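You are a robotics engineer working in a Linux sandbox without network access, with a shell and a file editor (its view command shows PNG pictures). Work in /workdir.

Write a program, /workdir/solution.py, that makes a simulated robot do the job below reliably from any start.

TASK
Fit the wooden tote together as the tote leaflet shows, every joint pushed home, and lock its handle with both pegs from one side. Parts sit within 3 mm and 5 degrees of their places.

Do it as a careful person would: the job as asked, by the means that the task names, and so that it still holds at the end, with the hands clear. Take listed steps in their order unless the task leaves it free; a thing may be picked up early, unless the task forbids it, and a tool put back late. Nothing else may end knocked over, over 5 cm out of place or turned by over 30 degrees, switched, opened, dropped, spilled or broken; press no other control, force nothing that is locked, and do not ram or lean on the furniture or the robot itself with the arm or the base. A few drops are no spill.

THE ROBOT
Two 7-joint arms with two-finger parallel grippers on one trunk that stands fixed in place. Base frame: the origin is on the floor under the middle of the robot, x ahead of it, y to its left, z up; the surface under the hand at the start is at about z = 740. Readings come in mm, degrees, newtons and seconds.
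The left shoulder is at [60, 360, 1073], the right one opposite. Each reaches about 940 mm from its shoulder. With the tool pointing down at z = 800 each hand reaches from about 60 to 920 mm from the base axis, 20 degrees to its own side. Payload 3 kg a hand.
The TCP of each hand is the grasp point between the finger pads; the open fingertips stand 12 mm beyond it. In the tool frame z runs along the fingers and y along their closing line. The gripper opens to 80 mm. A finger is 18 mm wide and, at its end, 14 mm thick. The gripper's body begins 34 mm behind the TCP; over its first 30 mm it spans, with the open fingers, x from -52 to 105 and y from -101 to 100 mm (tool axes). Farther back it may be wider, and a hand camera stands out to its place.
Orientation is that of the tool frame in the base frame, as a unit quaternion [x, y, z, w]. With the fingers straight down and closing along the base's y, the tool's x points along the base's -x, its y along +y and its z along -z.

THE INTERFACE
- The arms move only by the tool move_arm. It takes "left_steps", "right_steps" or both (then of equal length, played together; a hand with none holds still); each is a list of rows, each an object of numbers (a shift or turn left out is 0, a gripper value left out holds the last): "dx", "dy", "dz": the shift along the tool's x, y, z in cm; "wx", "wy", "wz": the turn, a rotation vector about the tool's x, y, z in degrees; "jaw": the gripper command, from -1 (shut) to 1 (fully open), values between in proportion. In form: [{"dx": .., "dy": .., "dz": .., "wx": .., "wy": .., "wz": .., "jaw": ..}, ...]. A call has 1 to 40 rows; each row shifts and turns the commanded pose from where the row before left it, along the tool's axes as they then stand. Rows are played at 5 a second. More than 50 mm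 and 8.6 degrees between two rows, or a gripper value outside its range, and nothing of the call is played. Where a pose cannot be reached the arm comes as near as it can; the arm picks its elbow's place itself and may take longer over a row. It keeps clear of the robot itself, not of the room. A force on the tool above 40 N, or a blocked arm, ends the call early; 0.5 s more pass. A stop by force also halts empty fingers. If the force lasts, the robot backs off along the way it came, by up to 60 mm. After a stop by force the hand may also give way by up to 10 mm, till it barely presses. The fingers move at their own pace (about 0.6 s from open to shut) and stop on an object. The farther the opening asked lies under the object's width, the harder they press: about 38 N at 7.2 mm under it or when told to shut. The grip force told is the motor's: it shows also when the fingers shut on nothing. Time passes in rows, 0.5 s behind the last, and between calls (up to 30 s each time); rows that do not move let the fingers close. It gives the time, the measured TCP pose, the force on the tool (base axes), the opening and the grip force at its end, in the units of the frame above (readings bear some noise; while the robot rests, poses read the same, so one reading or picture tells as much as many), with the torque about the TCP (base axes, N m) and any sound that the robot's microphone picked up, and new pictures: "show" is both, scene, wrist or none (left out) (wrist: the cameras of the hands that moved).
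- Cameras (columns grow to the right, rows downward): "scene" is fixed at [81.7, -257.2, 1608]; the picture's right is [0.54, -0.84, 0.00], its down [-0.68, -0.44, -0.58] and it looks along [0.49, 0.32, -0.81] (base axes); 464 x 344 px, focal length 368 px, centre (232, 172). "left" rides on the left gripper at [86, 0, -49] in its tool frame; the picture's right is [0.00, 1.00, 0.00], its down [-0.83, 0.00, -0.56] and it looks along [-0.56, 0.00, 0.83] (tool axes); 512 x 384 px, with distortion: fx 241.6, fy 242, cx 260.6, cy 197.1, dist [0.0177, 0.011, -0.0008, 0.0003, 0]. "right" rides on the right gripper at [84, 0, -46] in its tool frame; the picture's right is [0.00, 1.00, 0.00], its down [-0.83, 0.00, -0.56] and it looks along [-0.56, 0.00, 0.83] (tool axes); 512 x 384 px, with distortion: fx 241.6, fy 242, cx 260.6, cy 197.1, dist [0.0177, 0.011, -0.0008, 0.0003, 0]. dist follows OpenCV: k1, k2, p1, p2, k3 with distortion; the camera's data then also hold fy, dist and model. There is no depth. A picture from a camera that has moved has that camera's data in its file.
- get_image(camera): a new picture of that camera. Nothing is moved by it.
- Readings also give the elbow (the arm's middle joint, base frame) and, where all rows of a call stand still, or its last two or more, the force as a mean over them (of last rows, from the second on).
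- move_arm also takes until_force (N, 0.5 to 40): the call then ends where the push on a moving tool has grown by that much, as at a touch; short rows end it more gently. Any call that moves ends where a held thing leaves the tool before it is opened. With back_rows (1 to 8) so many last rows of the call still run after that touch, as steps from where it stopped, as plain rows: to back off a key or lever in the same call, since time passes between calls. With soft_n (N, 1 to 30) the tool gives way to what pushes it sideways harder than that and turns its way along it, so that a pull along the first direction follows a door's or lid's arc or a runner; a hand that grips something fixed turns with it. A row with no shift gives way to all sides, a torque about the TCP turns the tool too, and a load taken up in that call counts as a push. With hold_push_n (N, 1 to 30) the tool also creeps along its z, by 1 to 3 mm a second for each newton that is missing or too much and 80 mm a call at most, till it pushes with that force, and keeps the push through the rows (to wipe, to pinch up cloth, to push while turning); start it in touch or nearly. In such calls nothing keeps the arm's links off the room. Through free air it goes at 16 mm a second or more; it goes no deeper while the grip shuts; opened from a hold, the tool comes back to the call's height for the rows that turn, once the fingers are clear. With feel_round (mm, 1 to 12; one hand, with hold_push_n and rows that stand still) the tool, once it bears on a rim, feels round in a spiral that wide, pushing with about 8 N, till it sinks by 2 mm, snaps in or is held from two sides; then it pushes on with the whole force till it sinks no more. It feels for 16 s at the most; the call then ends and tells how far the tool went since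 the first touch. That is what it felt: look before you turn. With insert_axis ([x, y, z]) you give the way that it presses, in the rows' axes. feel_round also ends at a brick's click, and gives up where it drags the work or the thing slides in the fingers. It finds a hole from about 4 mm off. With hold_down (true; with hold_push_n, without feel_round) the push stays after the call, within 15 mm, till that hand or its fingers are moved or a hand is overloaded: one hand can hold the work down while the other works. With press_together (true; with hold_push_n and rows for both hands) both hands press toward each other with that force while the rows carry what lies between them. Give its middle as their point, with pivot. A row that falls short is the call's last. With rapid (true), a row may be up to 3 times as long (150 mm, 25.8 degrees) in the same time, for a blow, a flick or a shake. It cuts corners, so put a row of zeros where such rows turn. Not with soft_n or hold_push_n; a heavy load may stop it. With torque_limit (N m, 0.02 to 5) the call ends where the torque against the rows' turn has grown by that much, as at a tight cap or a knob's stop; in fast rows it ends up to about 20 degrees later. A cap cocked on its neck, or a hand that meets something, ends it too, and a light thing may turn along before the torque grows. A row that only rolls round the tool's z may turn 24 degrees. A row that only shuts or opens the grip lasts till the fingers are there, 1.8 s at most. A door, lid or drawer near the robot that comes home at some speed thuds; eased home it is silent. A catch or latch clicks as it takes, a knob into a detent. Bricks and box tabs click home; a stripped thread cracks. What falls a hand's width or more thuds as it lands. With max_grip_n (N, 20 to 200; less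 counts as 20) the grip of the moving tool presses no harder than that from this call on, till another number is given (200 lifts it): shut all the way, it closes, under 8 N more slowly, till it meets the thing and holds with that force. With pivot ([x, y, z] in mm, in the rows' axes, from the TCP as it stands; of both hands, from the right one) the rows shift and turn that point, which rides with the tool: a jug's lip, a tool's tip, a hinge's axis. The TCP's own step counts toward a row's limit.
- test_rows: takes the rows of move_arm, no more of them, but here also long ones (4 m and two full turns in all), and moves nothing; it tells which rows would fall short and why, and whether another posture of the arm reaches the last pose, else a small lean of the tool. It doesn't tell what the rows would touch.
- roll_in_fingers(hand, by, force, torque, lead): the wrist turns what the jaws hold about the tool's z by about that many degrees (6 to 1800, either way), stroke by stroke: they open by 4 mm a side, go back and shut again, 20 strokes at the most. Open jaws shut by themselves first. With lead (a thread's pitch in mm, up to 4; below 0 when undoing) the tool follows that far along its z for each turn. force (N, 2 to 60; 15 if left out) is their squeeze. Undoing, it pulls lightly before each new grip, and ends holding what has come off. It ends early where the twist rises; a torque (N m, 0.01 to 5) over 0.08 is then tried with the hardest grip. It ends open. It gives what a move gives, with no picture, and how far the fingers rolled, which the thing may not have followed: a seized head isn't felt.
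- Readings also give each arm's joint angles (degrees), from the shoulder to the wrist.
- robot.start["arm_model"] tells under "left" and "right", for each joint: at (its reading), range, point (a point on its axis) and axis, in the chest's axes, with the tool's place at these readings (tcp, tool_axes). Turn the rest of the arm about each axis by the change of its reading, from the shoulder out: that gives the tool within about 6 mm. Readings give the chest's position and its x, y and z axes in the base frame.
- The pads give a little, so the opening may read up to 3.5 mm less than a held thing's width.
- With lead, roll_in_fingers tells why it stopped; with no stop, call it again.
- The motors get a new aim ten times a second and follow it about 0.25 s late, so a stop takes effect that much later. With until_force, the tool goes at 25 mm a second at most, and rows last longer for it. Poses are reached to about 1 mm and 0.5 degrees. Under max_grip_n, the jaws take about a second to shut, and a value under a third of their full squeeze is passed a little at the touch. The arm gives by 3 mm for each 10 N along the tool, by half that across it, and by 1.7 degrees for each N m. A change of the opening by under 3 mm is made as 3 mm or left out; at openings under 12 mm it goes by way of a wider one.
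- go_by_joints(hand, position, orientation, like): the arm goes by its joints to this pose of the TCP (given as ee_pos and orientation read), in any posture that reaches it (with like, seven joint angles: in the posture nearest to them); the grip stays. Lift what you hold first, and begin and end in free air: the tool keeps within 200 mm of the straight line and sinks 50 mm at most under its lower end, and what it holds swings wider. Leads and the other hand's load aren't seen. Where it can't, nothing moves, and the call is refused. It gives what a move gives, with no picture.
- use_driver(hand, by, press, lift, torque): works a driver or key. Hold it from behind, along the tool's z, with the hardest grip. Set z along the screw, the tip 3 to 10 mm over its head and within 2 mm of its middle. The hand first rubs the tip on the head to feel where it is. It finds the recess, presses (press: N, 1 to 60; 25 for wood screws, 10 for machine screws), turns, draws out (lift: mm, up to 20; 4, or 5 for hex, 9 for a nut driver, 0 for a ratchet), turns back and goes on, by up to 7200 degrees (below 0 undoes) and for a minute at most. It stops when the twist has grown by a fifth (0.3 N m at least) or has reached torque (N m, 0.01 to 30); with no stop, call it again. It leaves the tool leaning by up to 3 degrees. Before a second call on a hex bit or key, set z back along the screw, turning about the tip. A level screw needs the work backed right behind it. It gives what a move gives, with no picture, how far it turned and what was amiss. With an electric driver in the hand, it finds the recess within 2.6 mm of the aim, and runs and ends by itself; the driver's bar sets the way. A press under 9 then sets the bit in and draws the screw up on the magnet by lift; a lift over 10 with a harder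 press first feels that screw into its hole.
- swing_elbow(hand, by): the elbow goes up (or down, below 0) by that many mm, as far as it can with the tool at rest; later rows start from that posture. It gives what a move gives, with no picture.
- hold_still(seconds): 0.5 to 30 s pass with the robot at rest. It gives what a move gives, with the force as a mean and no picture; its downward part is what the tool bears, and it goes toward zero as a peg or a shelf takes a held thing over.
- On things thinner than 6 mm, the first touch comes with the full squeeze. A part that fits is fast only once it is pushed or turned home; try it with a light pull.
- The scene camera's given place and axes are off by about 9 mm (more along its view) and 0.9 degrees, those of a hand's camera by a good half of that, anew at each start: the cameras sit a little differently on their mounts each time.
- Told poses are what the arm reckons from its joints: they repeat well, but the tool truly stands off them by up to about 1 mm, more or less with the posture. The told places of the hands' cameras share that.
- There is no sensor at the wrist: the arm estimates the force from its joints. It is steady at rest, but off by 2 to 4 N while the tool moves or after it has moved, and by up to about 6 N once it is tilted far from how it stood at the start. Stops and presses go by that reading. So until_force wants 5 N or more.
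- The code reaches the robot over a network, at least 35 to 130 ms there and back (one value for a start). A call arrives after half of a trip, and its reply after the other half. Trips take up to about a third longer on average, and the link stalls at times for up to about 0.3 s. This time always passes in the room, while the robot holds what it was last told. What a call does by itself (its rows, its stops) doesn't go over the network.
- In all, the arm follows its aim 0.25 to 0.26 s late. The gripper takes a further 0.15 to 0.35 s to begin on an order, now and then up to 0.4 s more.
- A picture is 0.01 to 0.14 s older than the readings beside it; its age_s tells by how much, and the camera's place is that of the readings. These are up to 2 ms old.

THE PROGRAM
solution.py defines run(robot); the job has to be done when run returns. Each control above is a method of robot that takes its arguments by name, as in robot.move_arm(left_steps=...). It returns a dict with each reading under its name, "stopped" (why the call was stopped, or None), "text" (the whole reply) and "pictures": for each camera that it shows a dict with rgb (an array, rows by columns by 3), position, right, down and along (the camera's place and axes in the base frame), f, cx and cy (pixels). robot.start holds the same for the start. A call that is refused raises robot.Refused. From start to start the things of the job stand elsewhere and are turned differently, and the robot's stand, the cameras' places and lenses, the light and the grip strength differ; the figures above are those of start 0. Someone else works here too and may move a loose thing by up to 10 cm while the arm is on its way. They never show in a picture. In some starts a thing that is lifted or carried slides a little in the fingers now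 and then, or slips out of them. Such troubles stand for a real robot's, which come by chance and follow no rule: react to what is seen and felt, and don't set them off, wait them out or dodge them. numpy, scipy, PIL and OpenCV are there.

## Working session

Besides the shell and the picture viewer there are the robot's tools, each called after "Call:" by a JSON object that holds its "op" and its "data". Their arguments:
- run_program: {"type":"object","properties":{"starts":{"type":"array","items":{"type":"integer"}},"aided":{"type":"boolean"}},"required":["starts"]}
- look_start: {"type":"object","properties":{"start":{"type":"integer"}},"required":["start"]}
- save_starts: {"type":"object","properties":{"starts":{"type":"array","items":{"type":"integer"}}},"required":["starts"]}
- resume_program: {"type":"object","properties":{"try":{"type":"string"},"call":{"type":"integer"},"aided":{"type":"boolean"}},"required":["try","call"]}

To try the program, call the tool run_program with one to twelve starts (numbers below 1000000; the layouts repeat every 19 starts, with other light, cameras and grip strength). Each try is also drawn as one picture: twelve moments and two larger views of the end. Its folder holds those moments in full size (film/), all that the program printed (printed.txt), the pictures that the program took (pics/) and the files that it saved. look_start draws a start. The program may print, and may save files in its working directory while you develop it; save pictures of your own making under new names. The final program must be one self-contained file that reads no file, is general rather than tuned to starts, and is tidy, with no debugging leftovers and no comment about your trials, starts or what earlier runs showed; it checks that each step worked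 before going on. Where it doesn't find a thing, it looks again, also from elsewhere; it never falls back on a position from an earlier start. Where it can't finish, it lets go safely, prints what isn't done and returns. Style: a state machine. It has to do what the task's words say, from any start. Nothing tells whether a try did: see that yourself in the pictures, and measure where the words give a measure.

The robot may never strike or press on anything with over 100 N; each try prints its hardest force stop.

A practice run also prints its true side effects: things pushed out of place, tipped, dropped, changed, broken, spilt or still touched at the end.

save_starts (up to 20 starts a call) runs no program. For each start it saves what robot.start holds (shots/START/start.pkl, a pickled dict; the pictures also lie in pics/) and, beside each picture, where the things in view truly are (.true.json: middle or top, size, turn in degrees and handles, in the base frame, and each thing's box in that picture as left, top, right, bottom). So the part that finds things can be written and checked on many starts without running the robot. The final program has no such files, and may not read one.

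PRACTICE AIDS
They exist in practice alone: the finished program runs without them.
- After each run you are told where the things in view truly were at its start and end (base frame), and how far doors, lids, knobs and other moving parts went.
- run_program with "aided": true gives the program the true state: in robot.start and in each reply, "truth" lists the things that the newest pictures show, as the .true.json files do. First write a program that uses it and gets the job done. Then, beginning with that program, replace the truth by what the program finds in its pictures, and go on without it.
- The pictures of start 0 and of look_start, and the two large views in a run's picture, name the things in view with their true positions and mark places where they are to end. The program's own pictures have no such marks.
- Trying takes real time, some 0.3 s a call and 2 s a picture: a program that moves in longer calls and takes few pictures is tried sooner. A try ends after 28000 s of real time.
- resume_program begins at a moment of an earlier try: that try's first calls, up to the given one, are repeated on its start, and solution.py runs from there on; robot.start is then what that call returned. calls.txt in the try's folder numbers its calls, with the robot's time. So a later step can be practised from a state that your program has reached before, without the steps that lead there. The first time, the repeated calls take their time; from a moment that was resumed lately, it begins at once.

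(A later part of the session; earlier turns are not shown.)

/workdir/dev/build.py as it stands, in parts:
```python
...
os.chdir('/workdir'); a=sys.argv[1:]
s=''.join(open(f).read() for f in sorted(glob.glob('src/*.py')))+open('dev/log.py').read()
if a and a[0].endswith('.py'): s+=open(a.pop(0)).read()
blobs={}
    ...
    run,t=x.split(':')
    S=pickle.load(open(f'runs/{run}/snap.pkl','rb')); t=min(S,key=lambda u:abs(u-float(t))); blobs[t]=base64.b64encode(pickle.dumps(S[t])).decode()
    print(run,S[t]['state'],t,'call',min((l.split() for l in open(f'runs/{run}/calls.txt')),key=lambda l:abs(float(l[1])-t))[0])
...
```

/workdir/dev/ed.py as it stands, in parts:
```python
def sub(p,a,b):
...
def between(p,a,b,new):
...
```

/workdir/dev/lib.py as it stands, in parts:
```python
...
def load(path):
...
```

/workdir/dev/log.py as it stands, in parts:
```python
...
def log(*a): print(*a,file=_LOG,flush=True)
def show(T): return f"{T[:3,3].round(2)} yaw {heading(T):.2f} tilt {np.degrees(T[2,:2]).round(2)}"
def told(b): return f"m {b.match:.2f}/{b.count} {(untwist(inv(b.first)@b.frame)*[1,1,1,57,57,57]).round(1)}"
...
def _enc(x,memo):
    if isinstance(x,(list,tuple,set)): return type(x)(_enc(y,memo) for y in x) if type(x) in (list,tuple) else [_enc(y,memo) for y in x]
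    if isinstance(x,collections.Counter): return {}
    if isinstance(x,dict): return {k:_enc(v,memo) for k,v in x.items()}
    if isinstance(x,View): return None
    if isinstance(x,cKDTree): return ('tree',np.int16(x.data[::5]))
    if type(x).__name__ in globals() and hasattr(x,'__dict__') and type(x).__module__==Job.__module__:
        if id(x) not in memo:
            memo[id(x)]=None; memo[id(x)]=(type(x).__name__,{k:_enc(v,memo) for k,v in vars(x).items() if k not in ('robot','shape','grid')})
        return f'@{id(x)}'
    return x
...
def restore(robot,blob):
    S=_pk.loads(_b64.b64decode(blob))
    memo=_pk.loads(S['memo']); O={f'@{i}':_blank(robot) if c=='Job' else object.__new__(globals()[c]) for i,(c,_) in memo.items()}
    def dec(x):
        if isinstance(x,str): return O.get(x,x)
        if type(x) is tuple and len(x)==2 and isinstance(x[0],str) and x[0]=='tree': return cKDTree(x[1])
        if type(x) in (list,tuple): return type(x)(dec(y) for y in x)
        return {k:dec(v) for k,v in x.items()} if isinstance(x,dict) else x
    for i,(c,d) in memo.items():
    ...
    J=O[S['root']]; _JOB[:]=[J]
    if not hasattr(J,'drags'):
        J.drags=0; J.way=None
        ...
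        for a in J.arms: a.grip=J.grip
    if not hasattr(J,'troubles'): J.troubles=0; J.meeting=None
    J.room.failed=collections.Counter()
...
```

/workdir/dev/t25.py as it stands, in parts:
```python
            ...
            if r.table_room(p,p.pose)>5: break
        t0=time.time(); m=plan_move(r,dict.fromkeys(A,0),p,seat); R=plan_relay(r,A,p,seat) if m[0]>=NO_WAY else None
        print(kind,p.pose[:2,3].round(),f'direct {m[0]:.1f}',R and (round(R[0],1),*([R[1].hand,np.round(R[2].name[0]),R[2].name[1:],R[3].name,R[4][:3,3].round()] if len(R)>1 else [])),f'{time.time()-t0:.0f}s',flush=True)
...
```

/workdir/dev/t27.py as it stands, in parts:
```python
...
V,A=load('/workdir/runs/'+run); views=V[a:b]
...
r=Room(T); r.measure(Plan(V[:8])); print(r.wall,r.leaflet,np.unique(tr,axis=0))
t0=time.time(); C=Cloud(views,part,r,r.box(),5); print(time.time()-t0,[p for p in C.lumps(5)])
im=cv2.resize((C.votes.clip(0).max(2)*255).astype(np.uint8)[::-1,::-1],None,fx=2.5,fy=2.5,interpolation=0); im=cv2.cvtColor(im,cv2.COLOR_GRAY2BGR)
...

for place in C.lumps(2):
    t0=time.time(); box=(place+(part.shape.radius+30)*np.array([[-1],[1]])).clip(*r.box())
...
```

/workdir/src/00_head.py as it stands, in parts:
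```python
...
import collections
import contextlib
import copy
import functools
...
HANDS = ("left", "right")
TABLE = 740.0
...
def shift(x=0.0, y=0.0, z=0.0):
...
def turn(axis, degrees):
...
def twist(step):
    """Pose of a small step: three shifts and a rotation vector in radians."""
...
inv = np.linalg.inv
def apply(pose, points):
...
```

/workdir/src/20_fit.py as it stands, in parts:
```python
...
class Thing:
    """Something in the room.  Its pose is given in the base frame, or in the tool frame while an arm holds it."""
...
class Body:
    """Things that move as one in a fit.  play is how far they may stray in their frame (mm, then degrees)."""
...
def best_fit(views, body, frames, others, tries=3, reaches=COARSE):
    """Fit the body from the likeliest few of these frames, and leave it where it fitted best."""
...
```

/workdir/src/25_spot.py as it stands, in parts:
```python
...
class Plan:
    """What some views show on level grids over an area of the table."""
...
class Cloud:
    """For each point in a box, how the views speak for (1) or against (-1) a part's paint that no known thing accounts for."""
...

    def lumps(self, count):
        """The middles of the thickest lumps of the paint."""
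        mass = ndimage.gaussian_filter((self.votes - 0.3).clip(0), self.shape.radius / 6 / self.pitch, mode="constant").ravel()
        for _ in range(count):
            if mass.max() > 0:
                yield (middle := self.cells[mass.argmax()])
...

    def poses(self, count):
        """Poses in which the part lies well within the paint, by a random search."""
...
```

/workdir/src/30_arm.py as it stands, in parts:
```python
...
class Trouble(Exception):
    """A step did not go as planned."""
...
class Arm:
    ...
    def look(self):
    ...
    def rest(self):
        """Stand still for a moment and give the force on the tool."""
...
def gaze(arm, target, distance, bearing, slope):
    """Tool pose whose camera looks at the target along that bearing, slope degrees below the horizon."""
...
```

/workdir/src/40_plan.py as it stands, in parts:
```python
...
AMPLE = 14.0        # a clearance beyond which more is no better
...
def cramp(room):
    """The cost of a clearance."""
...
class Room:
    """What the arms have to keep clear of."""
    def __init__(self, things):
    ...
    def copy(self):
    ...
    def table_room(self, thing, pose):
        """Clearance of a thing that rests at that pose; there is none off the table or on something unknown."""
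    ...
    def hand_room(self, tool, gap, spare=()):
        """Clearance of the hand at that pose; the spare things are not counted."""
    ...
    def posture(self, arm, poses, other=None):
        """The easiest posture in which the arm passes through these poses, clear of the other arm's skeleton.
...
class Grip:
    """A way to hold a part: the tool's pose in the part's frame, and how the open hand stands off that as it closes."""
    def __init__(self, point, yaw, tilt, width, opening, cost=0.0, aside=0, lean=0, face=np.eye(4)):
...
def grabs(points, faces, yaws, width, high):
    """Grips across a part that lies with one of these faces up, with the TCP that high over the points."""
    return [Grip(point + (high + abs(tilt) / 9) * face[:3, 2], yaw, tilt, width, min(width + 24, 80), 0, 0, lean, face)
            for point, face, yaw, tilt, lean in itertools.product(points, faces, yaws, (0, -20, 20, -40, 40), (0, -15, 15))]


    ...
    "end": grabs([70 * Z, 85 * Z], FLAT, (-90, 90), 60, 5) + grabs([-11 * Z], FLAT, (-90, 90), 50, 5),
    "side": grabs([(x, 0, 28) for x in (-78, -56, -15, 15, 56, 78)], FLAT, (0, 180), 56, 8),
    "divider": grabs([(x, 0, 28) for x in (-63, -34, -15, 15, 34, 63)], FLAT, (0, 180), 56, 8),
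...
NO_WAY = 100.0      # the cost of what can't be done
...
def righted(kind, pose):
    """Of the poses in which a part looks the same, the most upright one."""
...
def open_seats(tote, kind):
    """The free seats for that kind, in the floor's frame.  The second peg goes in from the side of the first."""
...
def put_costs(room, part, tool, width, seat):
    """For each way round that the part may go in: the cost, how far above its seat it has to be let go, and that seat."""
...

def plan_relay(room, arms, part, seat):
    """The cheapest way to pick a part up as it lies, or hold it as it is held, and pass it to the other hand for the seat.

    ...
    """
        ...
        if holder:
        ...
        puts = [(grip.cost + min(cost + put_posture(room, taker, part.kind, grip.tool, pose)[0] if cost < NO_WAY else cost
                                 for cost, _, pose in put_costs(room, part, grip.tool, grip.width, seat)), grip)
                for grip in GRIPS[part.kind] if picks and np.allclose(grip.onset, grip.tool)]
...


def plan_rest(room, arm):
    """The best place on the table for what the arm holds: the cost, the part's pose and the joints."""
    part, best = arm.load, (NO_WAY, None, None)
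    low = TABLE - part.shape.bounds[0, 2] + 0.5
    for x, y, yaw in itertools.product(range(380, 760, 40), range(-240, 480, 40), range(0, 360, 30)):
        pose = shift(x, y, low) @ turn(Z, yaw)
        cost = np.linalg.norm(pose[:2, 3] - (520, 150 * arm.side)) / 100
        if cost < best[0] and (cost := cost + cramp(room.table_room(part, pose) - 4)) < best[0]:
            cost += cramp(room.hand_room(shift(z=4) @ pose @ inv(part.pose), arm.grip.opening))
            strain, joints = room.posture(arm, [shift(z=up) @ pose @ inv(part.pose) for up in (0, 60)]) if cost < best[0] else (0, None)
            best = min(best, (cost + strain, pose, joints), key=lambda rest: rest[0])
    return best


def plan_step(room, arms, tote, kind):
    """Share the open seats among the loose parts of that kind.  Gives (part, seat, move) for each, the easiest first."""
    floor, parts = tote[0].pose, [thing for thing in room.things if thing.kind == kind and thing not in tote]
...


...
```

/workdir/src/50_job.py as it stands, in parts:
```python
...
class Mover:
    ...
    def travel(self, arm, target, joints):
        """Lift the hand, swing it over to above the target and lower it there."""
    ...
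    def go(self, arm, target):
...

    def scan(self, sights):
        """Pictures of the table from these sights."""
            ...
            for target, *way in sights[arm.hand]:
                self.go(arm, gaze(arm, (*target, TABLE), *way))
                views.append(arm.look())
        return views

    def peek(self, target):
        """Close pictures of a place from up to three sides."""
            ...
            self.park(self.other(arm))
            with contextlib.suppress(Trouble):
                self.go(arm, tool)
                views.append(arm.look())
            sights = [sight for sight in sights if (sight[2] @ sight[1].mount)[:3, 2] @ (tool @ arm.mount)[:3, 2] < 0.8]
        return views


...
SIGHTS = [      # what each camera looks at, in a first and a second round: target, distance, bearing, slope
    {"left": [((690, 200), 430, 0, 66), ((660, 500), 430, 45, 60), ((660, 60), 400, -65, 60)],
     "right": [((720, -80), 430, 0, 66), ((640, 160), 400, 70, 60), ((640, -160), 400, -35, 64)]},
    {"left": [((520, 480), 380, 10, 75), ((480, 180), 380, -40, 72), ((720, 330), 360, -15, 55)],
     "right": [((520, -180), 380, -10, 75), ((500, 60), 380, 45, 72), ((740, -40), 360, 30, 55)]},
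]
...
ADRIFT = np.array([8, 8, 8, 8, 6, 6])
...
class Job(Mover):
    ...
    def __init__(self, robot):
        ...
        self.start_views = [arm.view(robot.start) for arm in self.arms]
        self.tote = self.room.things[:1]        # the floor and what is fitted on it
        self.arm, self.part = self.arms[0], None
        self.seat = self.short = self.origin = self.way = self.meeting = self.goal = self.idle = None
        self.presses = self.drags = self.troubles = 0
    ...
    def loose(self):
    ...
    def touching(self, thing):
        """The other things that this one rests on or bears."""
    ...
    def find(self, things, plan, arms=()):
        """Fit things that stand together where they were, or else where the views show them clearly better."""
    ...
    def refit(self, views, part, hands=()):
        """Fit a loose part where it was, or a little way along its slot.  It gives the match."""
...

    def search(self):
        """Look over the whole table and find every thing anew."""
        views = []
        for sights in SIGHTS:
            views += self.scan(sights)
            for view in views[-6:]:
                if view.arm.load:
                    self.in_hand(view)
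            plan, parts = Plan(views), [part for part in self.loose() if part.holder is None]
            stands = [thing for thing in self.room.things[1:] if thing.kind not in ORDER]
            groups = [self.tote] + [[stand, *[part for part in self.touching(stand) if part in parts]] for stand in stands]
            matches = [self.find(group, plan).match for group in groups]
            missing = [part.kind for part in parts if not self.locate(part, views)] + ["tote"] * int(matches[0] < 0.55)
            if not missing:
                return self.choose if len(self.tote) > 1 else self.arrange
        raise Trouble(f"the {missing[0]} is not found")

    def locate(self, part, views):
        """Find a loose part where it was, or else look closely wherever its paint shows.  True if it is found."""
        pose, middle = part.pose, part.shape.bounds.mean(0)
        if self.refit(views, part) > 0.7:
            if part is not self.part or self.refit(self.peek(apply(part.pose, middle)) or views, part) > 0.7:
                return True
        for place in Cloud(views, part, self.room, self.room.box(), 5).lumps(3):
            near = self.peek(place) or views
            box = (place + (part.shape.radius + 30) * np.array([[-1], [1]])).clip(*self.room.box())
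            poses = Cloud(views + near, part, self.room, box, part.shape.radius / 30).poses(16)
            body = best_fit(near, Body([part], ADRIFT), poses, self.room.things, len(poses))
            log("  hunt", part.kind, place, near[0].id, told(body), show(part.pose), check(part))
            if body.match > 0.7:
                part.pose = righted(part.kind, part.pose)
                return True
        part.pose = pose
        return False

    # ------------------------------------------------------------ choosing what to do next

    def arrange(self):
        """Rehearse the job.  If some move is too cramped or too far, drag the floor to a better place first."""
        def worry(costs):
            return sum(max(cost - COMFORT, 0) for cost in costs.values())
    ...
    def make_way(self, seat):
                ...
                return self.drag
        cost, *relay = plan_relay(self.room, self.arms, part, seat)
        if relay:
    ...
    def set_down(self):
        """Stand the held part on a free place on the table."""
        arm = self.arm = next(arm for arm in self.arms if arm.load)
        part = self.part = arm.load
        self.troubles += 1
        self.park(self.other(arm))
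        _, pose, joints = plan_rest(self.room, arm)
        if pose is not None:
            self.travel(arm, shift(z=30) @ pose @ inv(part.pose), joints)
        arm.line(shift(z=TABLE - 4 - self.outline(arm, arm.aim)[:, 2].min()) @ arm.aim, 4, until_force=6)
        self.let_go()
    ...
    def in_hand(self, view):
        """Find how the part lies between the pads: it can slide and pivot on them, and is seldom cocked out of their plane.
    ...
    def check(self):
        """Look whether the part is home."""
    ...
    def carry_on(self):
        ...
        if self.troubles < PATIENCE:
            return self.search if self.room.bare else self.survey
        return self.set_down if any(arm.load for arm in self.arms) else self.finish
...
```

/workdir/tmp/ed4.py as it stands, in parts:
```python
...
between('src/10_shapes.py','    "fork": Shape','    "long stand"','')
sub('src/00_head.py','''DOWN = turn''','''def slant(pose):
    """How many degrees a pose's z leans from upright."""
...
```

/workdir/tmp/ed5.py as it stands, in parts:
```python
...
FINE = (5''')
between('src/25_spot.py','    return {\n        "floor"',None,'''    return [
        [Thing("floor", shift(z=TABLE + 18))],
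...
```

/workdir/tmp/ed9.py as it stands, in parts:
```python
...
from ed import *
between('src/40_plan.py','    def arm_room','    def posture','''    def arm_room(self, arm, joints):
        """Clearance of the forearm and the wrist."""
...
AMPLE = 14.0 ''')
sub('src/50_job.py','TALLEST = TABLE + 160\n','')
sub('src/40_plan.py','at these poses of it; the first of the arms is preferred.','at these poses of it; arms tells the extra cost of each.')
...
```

```bash
cd /workdir/dev; python - <<'E'
from ed import *
J='src/50_job.py'; PL='src/40_plan.py'
sub(J,'''                self.go(arm, gaze(arm, (*target, TABLE), *way))
                views.append(arm.look())
        return views
''','''                views += self.glance(arm, gaze(arm, (*target, TABLE), *way))
        return views
''')
sub(J,'''            with contextlib.suppress(Trouble):
                self.go(arm, tool)
                views.append(arm.look())
''','''            views += self.glance(arm, tool)
''')
sub(J,'''    def scan(self, sights):''','''    def glance(self, arm, tool):
        """A list of the picture from that pose; it is empty if the arm can't get there."""
        try:
            self.go(arm, tool)
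        except Trouble:
            return []
        return [arm.look()]

    def scan(self, sights):''')
sub('src/00_head.py','import contextlib\n','')
sub(J,'((520, 480), 380, 10, 75)','((520, 400), 380, 10, 75)')
sub(J,'''        self.tote = self.room.things[:1]
        return self.arrange''','''        self.tote, self.surveyed = self.room.things[:1], (views, self.room.copy())
        return self.arrange''')
sub(J,'self.seat = self.short = self.origin','self.surveyed = self.seat = self.short = self.origin')
sub(J,'return self.search if self.room.bare else self.survey','return self.search if self.surveyed else self.survey')
between(J,'    def search(self):','    # ------------------------------------------------------------ choosing','''    def search(self):
        """Look over the whole table and find every thing anew.  The tote and one of the parts that come next are needed."""
        views = []
        for sights in SIGHTS:
            views += (fresh := self.scan(sights))
            for view in fresh:
                if view.arm.load:
                    self.in_hand(view)
            plan, parts = Plan(views), sorted(self.loose(), key=lambda part: part is not self.part)
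            tote = self.find(self.tote, plan)
            for stand in self.room.things:
                if stand.shape.paint == "blue":
                    self.find([stand, *[part for part in self.touching(stand) if part in parts]], plan)
            missing = [part for part in parts if not (part.holder or self.locate(part, views))]
            if tote.match > 0.55 and all(part.kind != self.loose()[0].kind for part in missing):
                return self.choose if len(self.tote) > 1 else self.arrange
        raise Trouble(f"the {missing[0].kind if missing else 'tote'} is not found")

    def locate(self, part, views):
        """Find a loose part about where it was, or else look closely wherever its paint has turned up.  True if it is found."""
        pose, middle = part.pose, part.shape.bounds.mean(0)
        if part is not self.part and self.refit(views, part) > 0.7:
            return True
        steps = np.random.default_rng(0).normal(size=(24, 6)) * (8, 6, 3, 0.12, 0.12, 0.08)
        if self.refit(views, part) > 0.7 or self.try_poses(part, views, [pose @ twist(step) for step in steps]):
            if self.try_poses(part, self.peek(apply(part.pose, middle)) or views, [part.pose]):
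                return True
        space = self.room.box()
        for place in Cloud(views, part, self.room, space, 5).lumps(Cloud(self.surveyed[0], part, self.surveyed[1], space, 5)):
            near = self.peek(place)
            box = (place + (part.shape.radius + 30) * np.array([[-1], [1]])).clip(*space)
            log("  lump", place)
            if self.try_poses(part, near if len(near) > 1 else near + views, Cloud(views + near, part, self.room, box, part.shape.radius / 30).poses(16)):
                return True
        part.pose = pose
        return False

    def try_poses(self, part, views, poses):
        """Fit the part freely from each of these poses.  True if it fits well from one of them."""
        body = best_fit(views, Body([part], ADRIFT), poses, self.room.things, len(poses))
        part.pose = righted(part.kind, part.pose)
        log("  hunt", part.kind, len(poses), views[0].id, told(body), show(part.pose), check(part))
        return body.match > 0.7

''')
sub('src/25_spot.py','''    def lumps(self, count):
        """The middles of the thickest lumps of the paint."""
        mass = ndimage.gaussian_filter((self.votes - 0.3).clip(0), self.shape.radius / 6 / self.pitch, mode="constant").ravel()
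        for _ in range(count):
''','''    def lumps(self, earlier):
        """The middles of the thickest lumps of the paint that an earlier cloud did not have."""
        new = self.votes - ndimage.maximum_filter(earlier.votes, 3).clip(0.3)
        mass = ndimage.gaussian_filter(new.clip(0), self.shape.radius / 6 / self.pitch, mode="constant").ravel()
        for _ in range(3):
''')
sub(PL,'''    """Grips across a part that lies with one of these faces up, with the TCP that high over the points."""
    return [Grip(point + (high + abs(tilt) / 9) * face[:3, 2], yaw, tilt, width, min(width + 24, 80), 0, 0, lean, face)
            for point, face, yaw, tilt, lean in itertools.product(points, faces, yaws, (0, -20, 20, -40, 40), (0, -15, 15))]
''','''    """Grips across a part that lies with one of these faces up, with the TCP that high over the points.  It may stay cocked in them."""
    return [Grip(point + (high + abs(tilt) / 9) * face[:3, 2], 0, tilt, width, min(width + 24, 80), abs(lean) / 5, face=face @ turn(Z, yaw) @ turn(X, lean))
            for point, face, yaw, tilt, lean in itertools.product(points, faces, yaws, (0, -20, 20, -40, 40), (0, -15, 15))]
''')
sub(PL,'for x in (-78, -56, -15, 15, 56, 78)]','for x in (-119, -78, -56, 56, 78, 119)]')
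sub(PL,'def plan_relay(room, arms, part, seat):','def plan_relay(room, arms, part, seats):')
sub(PL,'to the other hand for the seat.','to the other hand for one of the seats.')
sub(PL,'for cost, _, pose in put_costs(room, part, grip.tool, grip.width, seat)), grip)','for seat in seats for cost, _, pose in put_costs(room, part, grip.tool, grip.width, seat)), grip)')
sub(J,'plan_relay(self.room, self.arms, part, seat)','plan_relay(self.room, self.arms, part, [self.tote[0].pose @ free for free in open_seats(self.tote, part.kind)])')
between(PL,'def plan_rest(','def plan_step(','''def plan_rest(room, arm):
    """The best place on the table for what the arm holds, with its gripped side up: the cost, the tool's pose and the joints."""
    part, best = arm.load, (NO_WAY, None, None)
    face = min((turn(X, roll) for roll in range(0, 360, 90)), key=lambda face: (face @ inv(part.pose))[2, 2])
    low = TABLE + 0.5 - apply(face, part.shape.bounds)[:, 2].min()
    for x, y, yaw in itertools.product(range(380, 760, 40), range(-240, 480, 40), range(0, 360, 30)):
        pose = shift(x, y, low) @ turn(Z, yaw) @ face
        tool, cost = pose @ inv(part.pose), np.hypot(x - 520, y - 150 * arm.side) / 100
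        if cost < best[0] and (cost := cost + cramp(room.table_room(part, pose) / 2 + 2)) < best[0]:
            if (cost := cost + cramp(room.hand_room(shift(z=AMPLE) @ tool, arm.grip.opening))) < best[0]:
                strain, joints = room.posture(arm, [tool, shift(z=60) @ tool])
                best = min(best, (cost + strain, tool, joints), key=lambda rest: rest[0])
    return best


''')
sub(J,'''        _, pose, joints = plan_rest(self.room, arm)
        if pose is not None:
            self.travel(arm, shift(z=30) @ pose @ inv(part.pose), joints)
''','''        _, tool, joints = plan_rest(self.room, arm)
        if tool is not None:
            self.travel(arm, shift(z=30) @ tool, joints)
''')
sub(J,'''        part = self.part = arm.load
        self.troubles += 1
''','''        self.part = arm.load
        self.troubles += 1
''')
sub(J,'"""Stand the held part on a free place on the table."""','"""Put the held part down on a free place on the table."""')
sub(PL,"cramp(room.table_room(part, pose) / 2 + 2)","cramp(room.table_room(part, pose))")
# dev: views in snapshots
sub('dev/log.py',"    if isinstance(x,View): return None\n","    if isinstance(x,View): return ('view',x.id)\n")
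sub('dev/log.py',"        if type(x) in (list,tuple): return type(x)(dec(y) for y in x)\n","""        if type(x) is tuple and len(x)==2 and isinstance(x[0],str) and x[0]=='view':
            d=S['views'][x[1]]; v=object.__new__(View); _late.append((v,d)); return v
        if type(x) in (list,tuple): return type(x)(dec(y) for y in x)
""")
sub('dev/log.py',"    def dec(x):\n","    _late=[]\n    def dec(x):\n")
sub('dev/log.py',"    if not hasattr(J,'drags'):","""    for v,d in _late:
        _VIEWS.append(d); v.id=len(_VIEWS)-1; p=dict(d['picture']); p['rgb']=cv2.imdecode(p['rgb'],1)
        v.__init__(J.arms[HANDS.index(d['hand'])],p,d['tool'],d['gap']); v.load=None
    if not hasattr(J,'drags'):""")
sub('dev/log.py',"    if not hasattr(J,'troubles'):","""    if not hasattr(J,'surveyed'): J.surveyed=([],J.room.copy())
    if not hasattr(J,'troubles'):""")
sub('dev/build.py',"blobs[t]=base64","S[t]['views']=pickle.load(open(f'runs/{run}/views.pkl','rb'))[:8]; blobs[t]=base64")
sub('dev/t27.py','C.lumps(5)','C.lumps(C0)'); sub('dev/t27.py','C.lumps(2)','list(C.lumps(C0))[:2]')
sub('dev/t27.py','t0=time.time(); C=','r0=Room([Thing(k,p) for k,p in V[8].d["things"]]); r0.wall,r0.leaflet=r.wall,r.leaflet; C0=Cloud(V[:8],part,r0,r.box(),5)\nt0=time.time(); C=')
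sub('dev/t25.py','plan_relay(r,A,p,seat)','plan_relay(r,A,p,[seat])')
E
python t27.py 044_start60 peg 47 53 | cut -c1-200;  OMP_NUM_THREADS=1 python t25.py 0 1 | sed 's/np.float64//g; s/array//g' | head -9
```

```text
652.0 856.0 [[ 549. -124.  760.]
 [ 571.  -75.  765.]]
5.865549564361572 [array([ 615., -335.,  810.]), array([545., -65., 755.]), array([ 680., -335.,  805.])]
[ 615. -335.  810.] 0.63 [ 623.45 -360.88  780.43] [ 630.41 -374.34  763.8 ] yaw 117.37 tilt [42.35 37.6 ] 4.113408327102661 0.6412208080291748
[545. -65. 755.] 0.79 [569.67 -75.06 763.68] [550.65 -66.67 755.07] yaw -23.79 tilt [21.92 -7.55] 3.811985969543457 0.7853395938873291
end [436. 291.] direct 100.0 ((2.0), 'right', ([  0.,   5., -11.]), (0, 0, 0, 0), ((0, 0, 113), -90, 0, 0, 0), ([ 560.,  -34., 1012.])) 1s
end [527. 367.] direct 100.0 ((1.8), 'left', ([ 0., -5., 70.]), (0, 0, 0, 0), ((0, 0, 113), -90, 15, 0, 0), ([413.,  24., 992.])) 1s
end [447. 285.] direct 100.0 ((2.0), 'right', ([  0.,   5., -11.]), (0, 0, 0, 0), ((0, 0, 113), -90, 0, 0, 0), ([ 560.,  -34., 1012.])) 1s
side [476. 398.] direct 100.0 ((2.8), 'left', ([119.,   8.,  28.]), (0, 0, 0, 0), ((0, 0, 42), 0, 0, 0, 0), ([ 428.,  -46., 1052.])) 2s
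side [629. 365.] direct 100.0 ((2.7), 'left', ([119.,   8.,  28.]), (0, 0, 0, 0), ((0, 0, 42), 0, 0, 0, 0), ([ 428.,  -46., 1052.])) 2s
side [464.  20.] direct 100.0 ((2.7), 'right', ([119.,  -8.,  28.]), (0, 0, 0, 0), ((0, 0, 42), 0, 0, 0, 0), ([ 428.,   46., 1052.])) 2s
divider [486. 278.] direct 100.0 ((7.2), 'left', ([-63.,   8.,  28.]), (0, 0, 0, 0), ((26, 0, 49), 0, 45, 0, 0), ([ 594.,  -23., 1037.])) 2s
divider [609.  26.] direct 100.0 ((10.1), 'left', ([ 63., -10.,  28.]), (0, 20, 0, 0), ((-26, 0, 49), 180, 45, 0, 0), ([ 490.,  -37., 1029.])) 2s
divider [702. 442.] direct 100.0 ((7.3), 'left', ([63.,  8., 28.]), (0, 0, 0, 0), ((-26, 0, 49), 180, 45, 0, 0), ([ 517.,    0., 1056.])) 2s
```

```bash
cd /workdir; ls; wc -l src/*; cat dev/build.py; cat dev/main.py; cat dev/log.py; cat dev/x_drop.py
```

```text
dev
pics
runs
shots
solution.py
src
start0
tmp
    85 src/00_head.py
   147 src/10_shapes.py
   226 src/20_fit.py
   166 src/25_spot.py
   174 src/30_arm.py
   432 src/40_plan.py
   786 src/50_job.py
  2016 total
"""build.py [extra.py] [run:time ...]"""
import sys,glob,pickle,base64,os
os.chdir('/workdir'); a=sys.argv[1:]
s=''.join(open(f).read() for f in sorted(glob.glob('src/*.py')))+open('dev/log.py').read()
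if a and a[0].endswith('.py'): s+=open(a.pop(0)).read()
blobs={}
for x in a:
    run,t=x.split(':')
    S=pickle.load(open(f'runs/{run}/snap.pkl','rb')); t=min(S,key=lambda u:abs(u-float(t))); S[t]['views']=pickle.load(open(f'runs/{run}/views.pkl','rb'))[:8]; blobs[t]=base64.b64encode(pickle.dumps(S[t])).decode()
    print(run,S[t]['state'],t,'call',min((l.split() for l in open(f'runs/{run}/calls.txt')),key=lambda l:abs(float(l[1])-t))[0])
open('solution.py','w').write(s+f'BLOBS={blobs!r}\n'+open('dev/main.py').read()); compile(open('solution.py').read(),'s','exec')
def run(robot):
    try:
        if robot.start['time_s']>1: J,st=restore(robot,BLOBS[min(BLOBS,key=lambda t:abs(t-robot.start['time_s']))])
        else: J=Job(robot); st=J.survey
        if 'experiment' in globals(): experiment(J,st)
        else: J.run(st)
    except Exception: log(_tb.format_exc())
    log('END',_NOW[0]); dump()
# ---- dev instrumentation
import pickle as _pk, time as _tm, traceback as _tb, base64 as _b64
_LOG=open('log.txt','w'); _VIEWS=[]; _T0=_tm.time(); _N=[0]; _TRUE={}; _SNAP={}; BIAS={}; _NOW=[0]
np.set_printoptions(precision=2,suppress=True,linewidth=220)
def log(*a): print(*a,file=_LOG,flush=True)
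def show(T): return f"{T[:3,3].round(2)} yaw {heading(T):.2f} tilt {np.degrees(T[2,:2]).round(2)}"
def told(b): return f"m {b.match:.2f}/{b.count} {(untwist(inv(b.first)@b.frame)*[1,1,1,57,57,57]).round(1)}"
_NAMES={'peg':'locking peg','long stand':'long board stand','short stand':'short board stand','peg rest':'peg rest'}
def check(t):
    P=t.place()
    c=apply(P,t.shape.bounds.mean(0)); L=[np.array(x['centre']) for x in _TRUE.get('now',[]) if x['name']==_NAMES.get(t.kind,'tote '+t.kind)]
    return 'true-est '+str(min((p-c for p in L),key=np.linalg.norm).round(1)) if L else ''
def true_peg(J):
    if J.part.kind!='peg': return ''
    S=J.home(); g=lambda n:sorted((apply(inv(S),np.array(x['centre'],float)) for x in _TRUE.get('now',[]) if x['name']==n),key=lambda p:abs(p[1]))
    P,E=g('locking peg'),g('tote end')
    return f'TRUE short {E[0][0]-6-P[0][0]:.0f} end {(E[0]-(30,0,-61)).round(1)}' if P and E else ''
_view0=Arm.view
def _view(self,reply):
    v=_view0(self,reply)
    v.id=len(_VIEWS); p=dict(reply['pictures'][self.hand]); p['rgb']=cv2.imencode('.png',p['rgb'])[1]
    tr=reply.get('truth'); _TRUE['now']=tr if isinstance(tr,list) else sum((x if isinstance(x,list) else x.get('things',[]) for x in tr.values()),[]) if tr else []
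    _VIEWS.append(dict(hand=self.hand,picture=p,tool=v.tool,gap=self.gap,told=self.told_mount,mount=getattr(self,'mount',self.told_mount).copy(),joints=self.joints,truth=_TRUE['now'],t=reply.get('time_s'),
        things=[(t.kind,t.place(v)) for t in _JOB[0].room.things] if _JOB else []))
    return v
Arm.view=_view; _JOB=[]
def dump(): _pk.dump(_VIEWS,open('views.pkl','wb')); _pk.dump(_SNAP,open('snap.pkl','wb'))
_read0=Arm.read
def _read(self,reply):
    _read0(self,reply); _NOW[0]=reply['time_s']; self.squeeze=reply[self.hand+'_gripper_force']; self.torque=np.array(reply[self.hand+'_ft_torque'])
    t=reply.get('text','')
    for l in t.split('\n'):
        if 'click' in l or 'thud' in l or 'sound' in l: log('    SOUND',l[:200])
    if reply.get('stopped'): log('    STOP',self.hand,reply['stopped'][:150])
Arm.read=_read
def _enc(x,memo):
    if isinstance(x,(list,tuple,set)): return type(x)(_enc(y,memo) for y in x) if type(x) in (list,tuple) else [_enc(y,memo) for y in x]
    if isinstance(x,collections.Counter): return {}
    if isinstance(x,dict): return {k:_enc(v,memo) for k,v in x.items()}
    if isinstance(x,View): return ('view',x.id)
    if isinstance(x,cKDTree): return ('tree',np.int16(x.data[::5]))
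    if type(x).__name__ in globals() and hasattr(x,'__dict__') and type(x).__module__==Job.__module__:
        if id(x) not in memo:
            memo[id(x)]=None; memo[id(x)]=(type(x).__name__,{k:_enc(v,memo) for k,v in vars(x).items() if k not in ('robot','shape','grid')})
        return f'@{id(x)}'
    return x
def snapshot(J,state):
    _JOB[:]=[J]
    log(f'== {state.__name__} t={_NOW[0]} real={_tm.time()-_T0:.0f}')
    memo={}; root=_enc(J,memo); _SNAP[_NOW[0]]=dict(state=state.__name__,memo=_pk.dumps(memo),root=root)
def _blank(robot): return object.__new__(Job)
def restore(robot,blob):
    S=_pk.loads(_b64.b64decode(blob))
    memo=_pk.loads(S['memo']); O={f'@{i}':_blank(robot) if c=='Job' else object.__new__(globals()[c]) for i,(c,_) in memo.items()}
    _late=[]
    def dec(x):
        if isinstance(x,str): return O.get(x,x)
        if type(x) is tuple and len(x)==2 and isinstance(x[0],str) and x[0]=='tree': return cKDTree(x[1])
        if type(x) is tuple and len(x)==2 and isinstance(x[0],str) and x[0]=='view':
            d=S['views'][x[1]]; v=object.__new__(View); _late.append((v,d)); return v
        if type(x) in (list,tuple): return type(x)(dec(y) for y in x)
        return {k:dec(v) for k,v in x.items()} if isinstance(x,dict) else x
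    for i,(c,d) in memo.items():
        o=O[f'@{i}']; vars(o).update(dec(d))
        if c=='Thing': o.shape=SHAPES[o.kind]
        if c=='Arm': o.robot=robot; aim=o.aim; o.read(robot.start); o.aim=aim
    J=O[S['root']]; _JOB[:]=[J]
    for v,d in _late:
        _VIEWS.append(d); v.id=len(_VIEWS)-1; p=dict(d['picture']); p['rgb']=cv2.imdecode(p['rgb'],1)
        v.__init__(J.arms[HANDS.index(d['hand'])],p,d['tool'],d['gap']); v.load=None
    if not hasattr(J,'drags'):
        J.drags=0; J.way=None
        J.room.bare=cKDTree(np.stack(np.meshgrid(np.arange(340,J.room.leaflet,4),np.arange(-300,J.room.wall,4)),-1).reshape(-1,2))
        for a in J.arms: a.grip=J.grip
    if not hasattr(J,'surveyed'): J.surveyed=([],J.room.copy())
    if not hasattr(J,'troubles'): J.troubles=0; J.meeting=None
    J.room.failed=collections.Counter()
    if 'upgrade' in globals(): upgrade(J)
    return J,getattr(J,S['state'])
DROPS={}; PATIENCE=4
_bring=Job.bring
def bring(self):
    k=self.part.kind
    if DROPS.get(k,1)>0:
        DROPS[k]=DROPS.get(k,1)-1
        rng=np.random.default_rng(int(abs(self.arm.pose[0,3])*100)); f=rng.uniform(0.15,0.75); arm=self.arm
        self.park(self.other(arm)); T=self.overlook(); P=shift(*(f*(T-arm.aim)[:3,3]*(1,1,0)))@arm.aim@turn(Z,rng.uniform(-20,20))
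        P=shift(z=TALLEST+45-self.outline(arm,P)[:,2].min())@P
        self.go(arm,P); log('DROP',k,show(arm.pose)); arm.jaws(arm.grip.width+14); arm.jaws(0); self.troubles=0
        raise Trouble('dropped on purpose')
    return _bring(self)
Job.bring=bring
```

```bash
cd /workdir; cat src/00_head.py src/10_shapes.py
```

```text
"""Fit the wooden tote together: ends, sides, dividers, lid, handle and two locking pegs.

Lengths are in mm.  Poses are 4 x 4 matrices.  Parts are found by fitting their drawings to the
edges in the hand cameras' pictures; grasps are planned against those drawings.
"""
import collections
import copy
import functools
import itertools

import cv2
import numpy as np
from scipy import fft, ndimage
from scipy.spatial import cKDTree
from scipy.spatial.transform import Rotation

HANDS = ("left", "right")
TABLE = 740.0
X, Y, Z = np.eye(3)


# ---------------------------------------------------------------- poses

def shift(x=0.0, y=0.0, z=0.0):
    pose = np.eye(4)
    pose[:3, 3] = x, y, z
    return pose


def spin(vector):
    """Rotation matrix of a rotation vector in radians."""
    return cv2.Rodrigues(np.asarray(vector, float))[0]


def turn(axis, degrees):
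    pose = np.eye(4)
    pose[:3, :3] = spin(axis * np.radians(degrees))
    return pose


def twist(step):
    """Pose of a small step: three shifts and a rotation vector in radians."""
    pose = shift(*step[:3])
    pose[:3, :3] = spin(step[3:])
    return pose


def untwist(pose):
    return np.r_[pose[:3, 3], Rotation.from_matrix(pose[:3, :3]).as_rotvec()]


inv = np.linalg.inv


def apply(pose, points):
    return points @ pose[:3, :3].T + pose[:3, 3]


def unit(vectors):
    return vectors / np.maximum(np.linalg.norm(vectors, axis=-1, keepdims=True), 1e-9)


def apart(a, b):
    """Distance in mm and angle in degrees between two poses."""
    step = untwist(inv(a) @ b)
    return np.linalg.norm(step[:3]), np.degrees(np.linalg.norm(step[3:]))


def heading(pose):
    return np.degrees(np.arctan2(pose[1, 0], pose[0, 0]))


def slant(pose):
    """How many degrees a pose's z leans from upright."""
    return np.degrees(np.arccos(pose[2, 2].clip(-1, 1)))


def footing(pose):
    """The level frame on the table under a pose."""
    return shift(*pose[:2, 3], TABLE) @ turn(Z, heading(pose))


DOWN = turn(Y, 180)     # fingers down, closing along y, the camera looking along +x


# ---------------------------------------------------------------- drawings of the things

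def block(x0, x1, y0, y1, z0, z1):
    return np.array([[x0, y0, z0], [x1, y1, z1]], float)


def both(x0, x1, y0, y1, z0, z1):
    """A block and its mirror image in x."""
    return [block(x0, x1, y0, y1, z0, z1), block(-x1, -x0, y0, y1, z0, z1)]


def block_edges(blocks, pitch):
    """Points along the edges of a union of blocks, with their directions."""
    cuts = [np.unique(blocks[:, :, k]) for k in range(3)]
    cells = np.stack(np.meshgrid(*[(c[1:] + c[:-1]) / 2 for c in cuts], indexing="ij"), -1)
    inside = (cells[..., None, :] > blocks[:, 0]) & (cells[..., None, :] < blocks[:, 1])
    solid = np.pad(inside.all(-1).any(-1), 1).astype(int)
    points, ways = [], []
    for k in range(3):
        a, b = (k + 1) % 3, (k + 2) % 3
        grid = solid.transpose(a, b, k)
        corner = (grid[1:, 1:] + grid[:-1, 1:] + grid[1:, :-1] + grid[:-1, :-1]) % 2
        for i, j in zip(*np.nonzero(corner.any(-1))):
            ends = cuts[k][np.nonzero(np.diff(corner[i, j]))[0]]
            for start, stop in ends.reshape(-1, 2):
                count = max(2, round((stop - start) / pitch))
                run = np.zeros((count, 3))
                run[:, a], run[:, b] = cuts[a][i], cuts[b][j]
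                run[:, k] = start + (stop - start) * (np.arange(count) + 1) / (count + 1)
                points.append(run)
                ways.append(np.tile(np.eye(3)[k], (count, 1)))
    return points, ways


def ring(centre, axis, radius, count=20):
    """Points round a circle about one of the axes, with their directions."""
    a, b = np.eye(3)[(axis + 1) % 3], np.eye(3)[(axis + 2) % 3]
    angle = np.arange(count)[:, None] * 2 * np.pi / count
    return centre + radius * (np.cos(angle) * a + np.sin(angle) * b), np.cos(angle) * b - np.sin(angle) * a


class Shape:
    """A solid made of blocks and round rods (axis, a point on it, length from there, radius).

    rims are circles to be seen on it; fills are blocks that show no edges of their own.
    """

    def __init__(self, paint, blocks=(), rods=(), rims=(), fills=(), pitch=4.0):
        self.paint, self.rods = paint, [(axis, np.array(foot, float), length, radius) for axis, foot, length, radius in rods]
        points, ways = block_edges(np.array(blocks), pitch) if len(blocks) else ([], [])
        for rim in rims:
            circle, directions = ring(*rim)
            points.append(circle)
            ways.append(directions)
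        self.points, self.ways = np.vstack(points), np.vstack(ways)
        self.blocks = np.array([*blocks, *fills]).reshape(-1, 2, 3)
        hulls = []
        for axis, foot, length, radius in self.rods:
            hulls.append(np.array([foot - radius, foot + radius]))
            hulls[-1][:, axis] = foot[axis], foot[axis] + length
        self.hull = np.array([*self.blocks, *hulls])
        self.bounds = np.array([self.hull[:, 0].min(0), self.hull[:, 1].max(0)])
        self.radius = np.linalg.norm(np.abs(self.bounds).max(0))

    def grid(self):
        """Points some 8 mm apart through the box round the solid."""
        lines = [np.linspace(low, high, int((high - low) / 8) + 2) for low, high in self.bounds.T]
        return np.stack(np.meshgrid(*lines), -1).reshape(-1, 3)

    def edges(self, eye):
        """Edge points and directions, with the outlines of the rods as seen from eye."""
        points, ways = [self.points], [self.ways]
        for axis, foot, length, radius in self.rods:
            along = np.eye(3)[axis]
            out = (eye - foot) * (1 - along)
            near = min(radius / max(np.linalg.norm(out), 1e-6), 1.0)
            line = foot + along * np.arange(2, length - 1, min(radius / 1.5, 2.5))[:, None]
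            for side in (-1, 1):
                points.append(line + radius * (near * unit(out) + side * np.sqrt(1 - near ** 2) * np.cross(along, unit(out))))
                ways.append(np.tile(along, (len(line), 1)))
        return np.vstack(points), np.vstack(ways)

    def hides(self, eye, points, slack=0.35):
        """Which of the points lie behind or inside this solid, seen from eye."""
        rays = points - eye
        rays[np.abs(rays) < 1e-6] = 1e-6
        hidden = crosses(self.bounds[None] + np.array([[slack], [-slack]]), eye, rays)
        which = np.nonzero(hidden)[0]
        rays = rays[which]
        hit = np.zeros(len(rays), bool)
        if len(self.blocks):
            hit |= crosses(self.blocks + np.array([[slack], [-slack]]), eye, rays)
        for axis, foot, length, radius in self.rods:
            rest, start = [k for k in range(3) if k != axis], eye - foot
            span = np.sort((np.array([slack, length - slack]) - start[axis]) / rays[:, [axis]], 1).clip(0, 1)
            nearest = (-(rays[:, rest] @ start[rest]) / (rays[:, rest] ** 2).sum(1)).clip(span[:, 0], span[:, 1])
            close = np.linalg.norm(start[rest] + nearest[:, None] * rays[:, rest], axis=1) < radius - slack
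            hit |= close & (span[:, 1] > span[:, 0])
        hidden[which] = hit
        return hidden

    def distance(self, points):
        """Distance of each point from the solid; below zero inside it."""
        out = np.maximum(self.hull[:, 0] - points[:, None], points[:, None] - self.hull[:, 1])
        return (np.linalg.norm(out.clip(0), axis=2) + out.max(2).clip(None, 0)).min(1)


def crosses(blocks, eye, rays):
    """Which of the stretches from eye to eye + ray pass through one of the blocks."""
    a, b = (blocks[:, 0] - eye) / rays[:, None], (blocks[:, 1] - eye) / rays[:, None]
    return (np.minimum(a, b).max(2).clip(0) < np.maximum(a, b).min(2).clip(None, 1)).any(1)


def rack(length, width, slots):
    """A board stand: two slotted rails along y, joined at their ends."""
    cuts = [-length, *[at + side * gap for at, gap in slots for side in (-1, 1)], length]
    teeth = [b for y0, y1 in zip(cuts[::2], cuts[1::2]) for b in both(width - 12, width, y0, y1, 0, 36)]
    ties = [block(-width, width, -length, 12 - length, 0, 20), block(-width, width, length - 12, length, 0, 20)]
    return Shape("blue", teeth + ties + both(width - 12, width, -length, length, 0, 20))


SHAPES = {
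    "floor": Shape("pine", [block(-90.6, 90.6, -70, 70, -18, 0), *both(109.4, 130, -70, 70, -18, 0),
                    block(-130, 130, 25.4, 70, -18, 0), block(-130, 130, -70, -25.4, -18, 0)]),
    "end": Shape("pine", [block(-25, 25, -9, 9, -17, 28), block(-70, 70, -9, 9, 0, 28), block(-43.6, 43.6, -9, 9, 0, 56),
                  block(-30, 30, -9, 9, 0, 105), *both(56.4, 70, -9, 9, 0, 56), *both(9.4, 30, -9, 9, 0, 135)],
                 rims=[((x, 0, 120), 0, 4.6) for x in (-30, -9.4, 9.4, 30)]),
    "side": Shape("red", [block(-90.6, 90.6, -6, 6, 0, 28), block(-31.6, 31.6, -6, 6, 0, 56), *both(44.4, 90.6, -6, 6, 0, 56),
                   *both(44.4, 130, -6, 6, 28, 56), *both(109.4, 130, -6, 6, 0, 56)]),
    "divider": Shape("brown", [block(-70, 70, -6, 6, 28, 56), block(-43.6, 43.6, -6, 6, 0, 56), *both(56.4, 70, -6, 6, 0, 56)]),
    "lid": Shape("pine", [block(-44, 44, -56, 56, 0, 7), block(-31, 31, -43, 43, -6, 7)], rods=[(2, (0, 0, 7), 8, 7), (2, (0, 0, 15), 12, 10)],
                 rims=[((0, 0, z), 2, radius) for z, radius in ((7, 7), (15, 10), (27, 10))]),
    "handle": Shape("orange", both(90, 130, -9, 9, -15, 15), [(0, (-86, y, z), 172, 4) for y in (-9, 9) for z in (-11, 11)],
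                    rims=[*[((x, y, 0), 1, 4.6) for x in (-100, 100) for y in (-9, 9)],
                          *[((x, y, z), 2, 4) for x in (-86, 86) for y in (-9, 9) for z in (-11, 11)]],
                    fills=[block(-100, 100, -9.4, 9.4, -15.4, 15.4), block(-86, 86, -13, 13, -11.5, 11.5)]),
    "peg": Shape("brown", rods=[(0, (-16, 0, 0), 16, 9), (0, (0, 0, 0), 61, 4)],
                 rims=[((x, 0, 0), 0, radius) for x, radius in ((-15.7, 8.7), (-0.3, 8.7), (0, 4), (63, 2.8))]),
    "fork top": Shape("pine", [block(0.2, 20.6, -9, 9, 14.9, 15), block(39.4, 59.8, -9, 9, 14.9, 15)], pitch=1.5),
    "long stand": rack(101, 40, [(-77, 6.5), (-27, 6.5), (25, 9.5), (77, 9.5)]),
    "short stand": rack(50, 72, [(-26, 6.5), (26, 6.5)]),
    "peg rest": Shape("blue", [block(-25, 25, -40, 40, 0, 16), block(-25, 25, -20.5, 20.5, 0, 21),
                       block(-25, 25, 29.5, 40, 0, 21), block(-25, 25, -40, -29.5, 0, 21)]),
}
```

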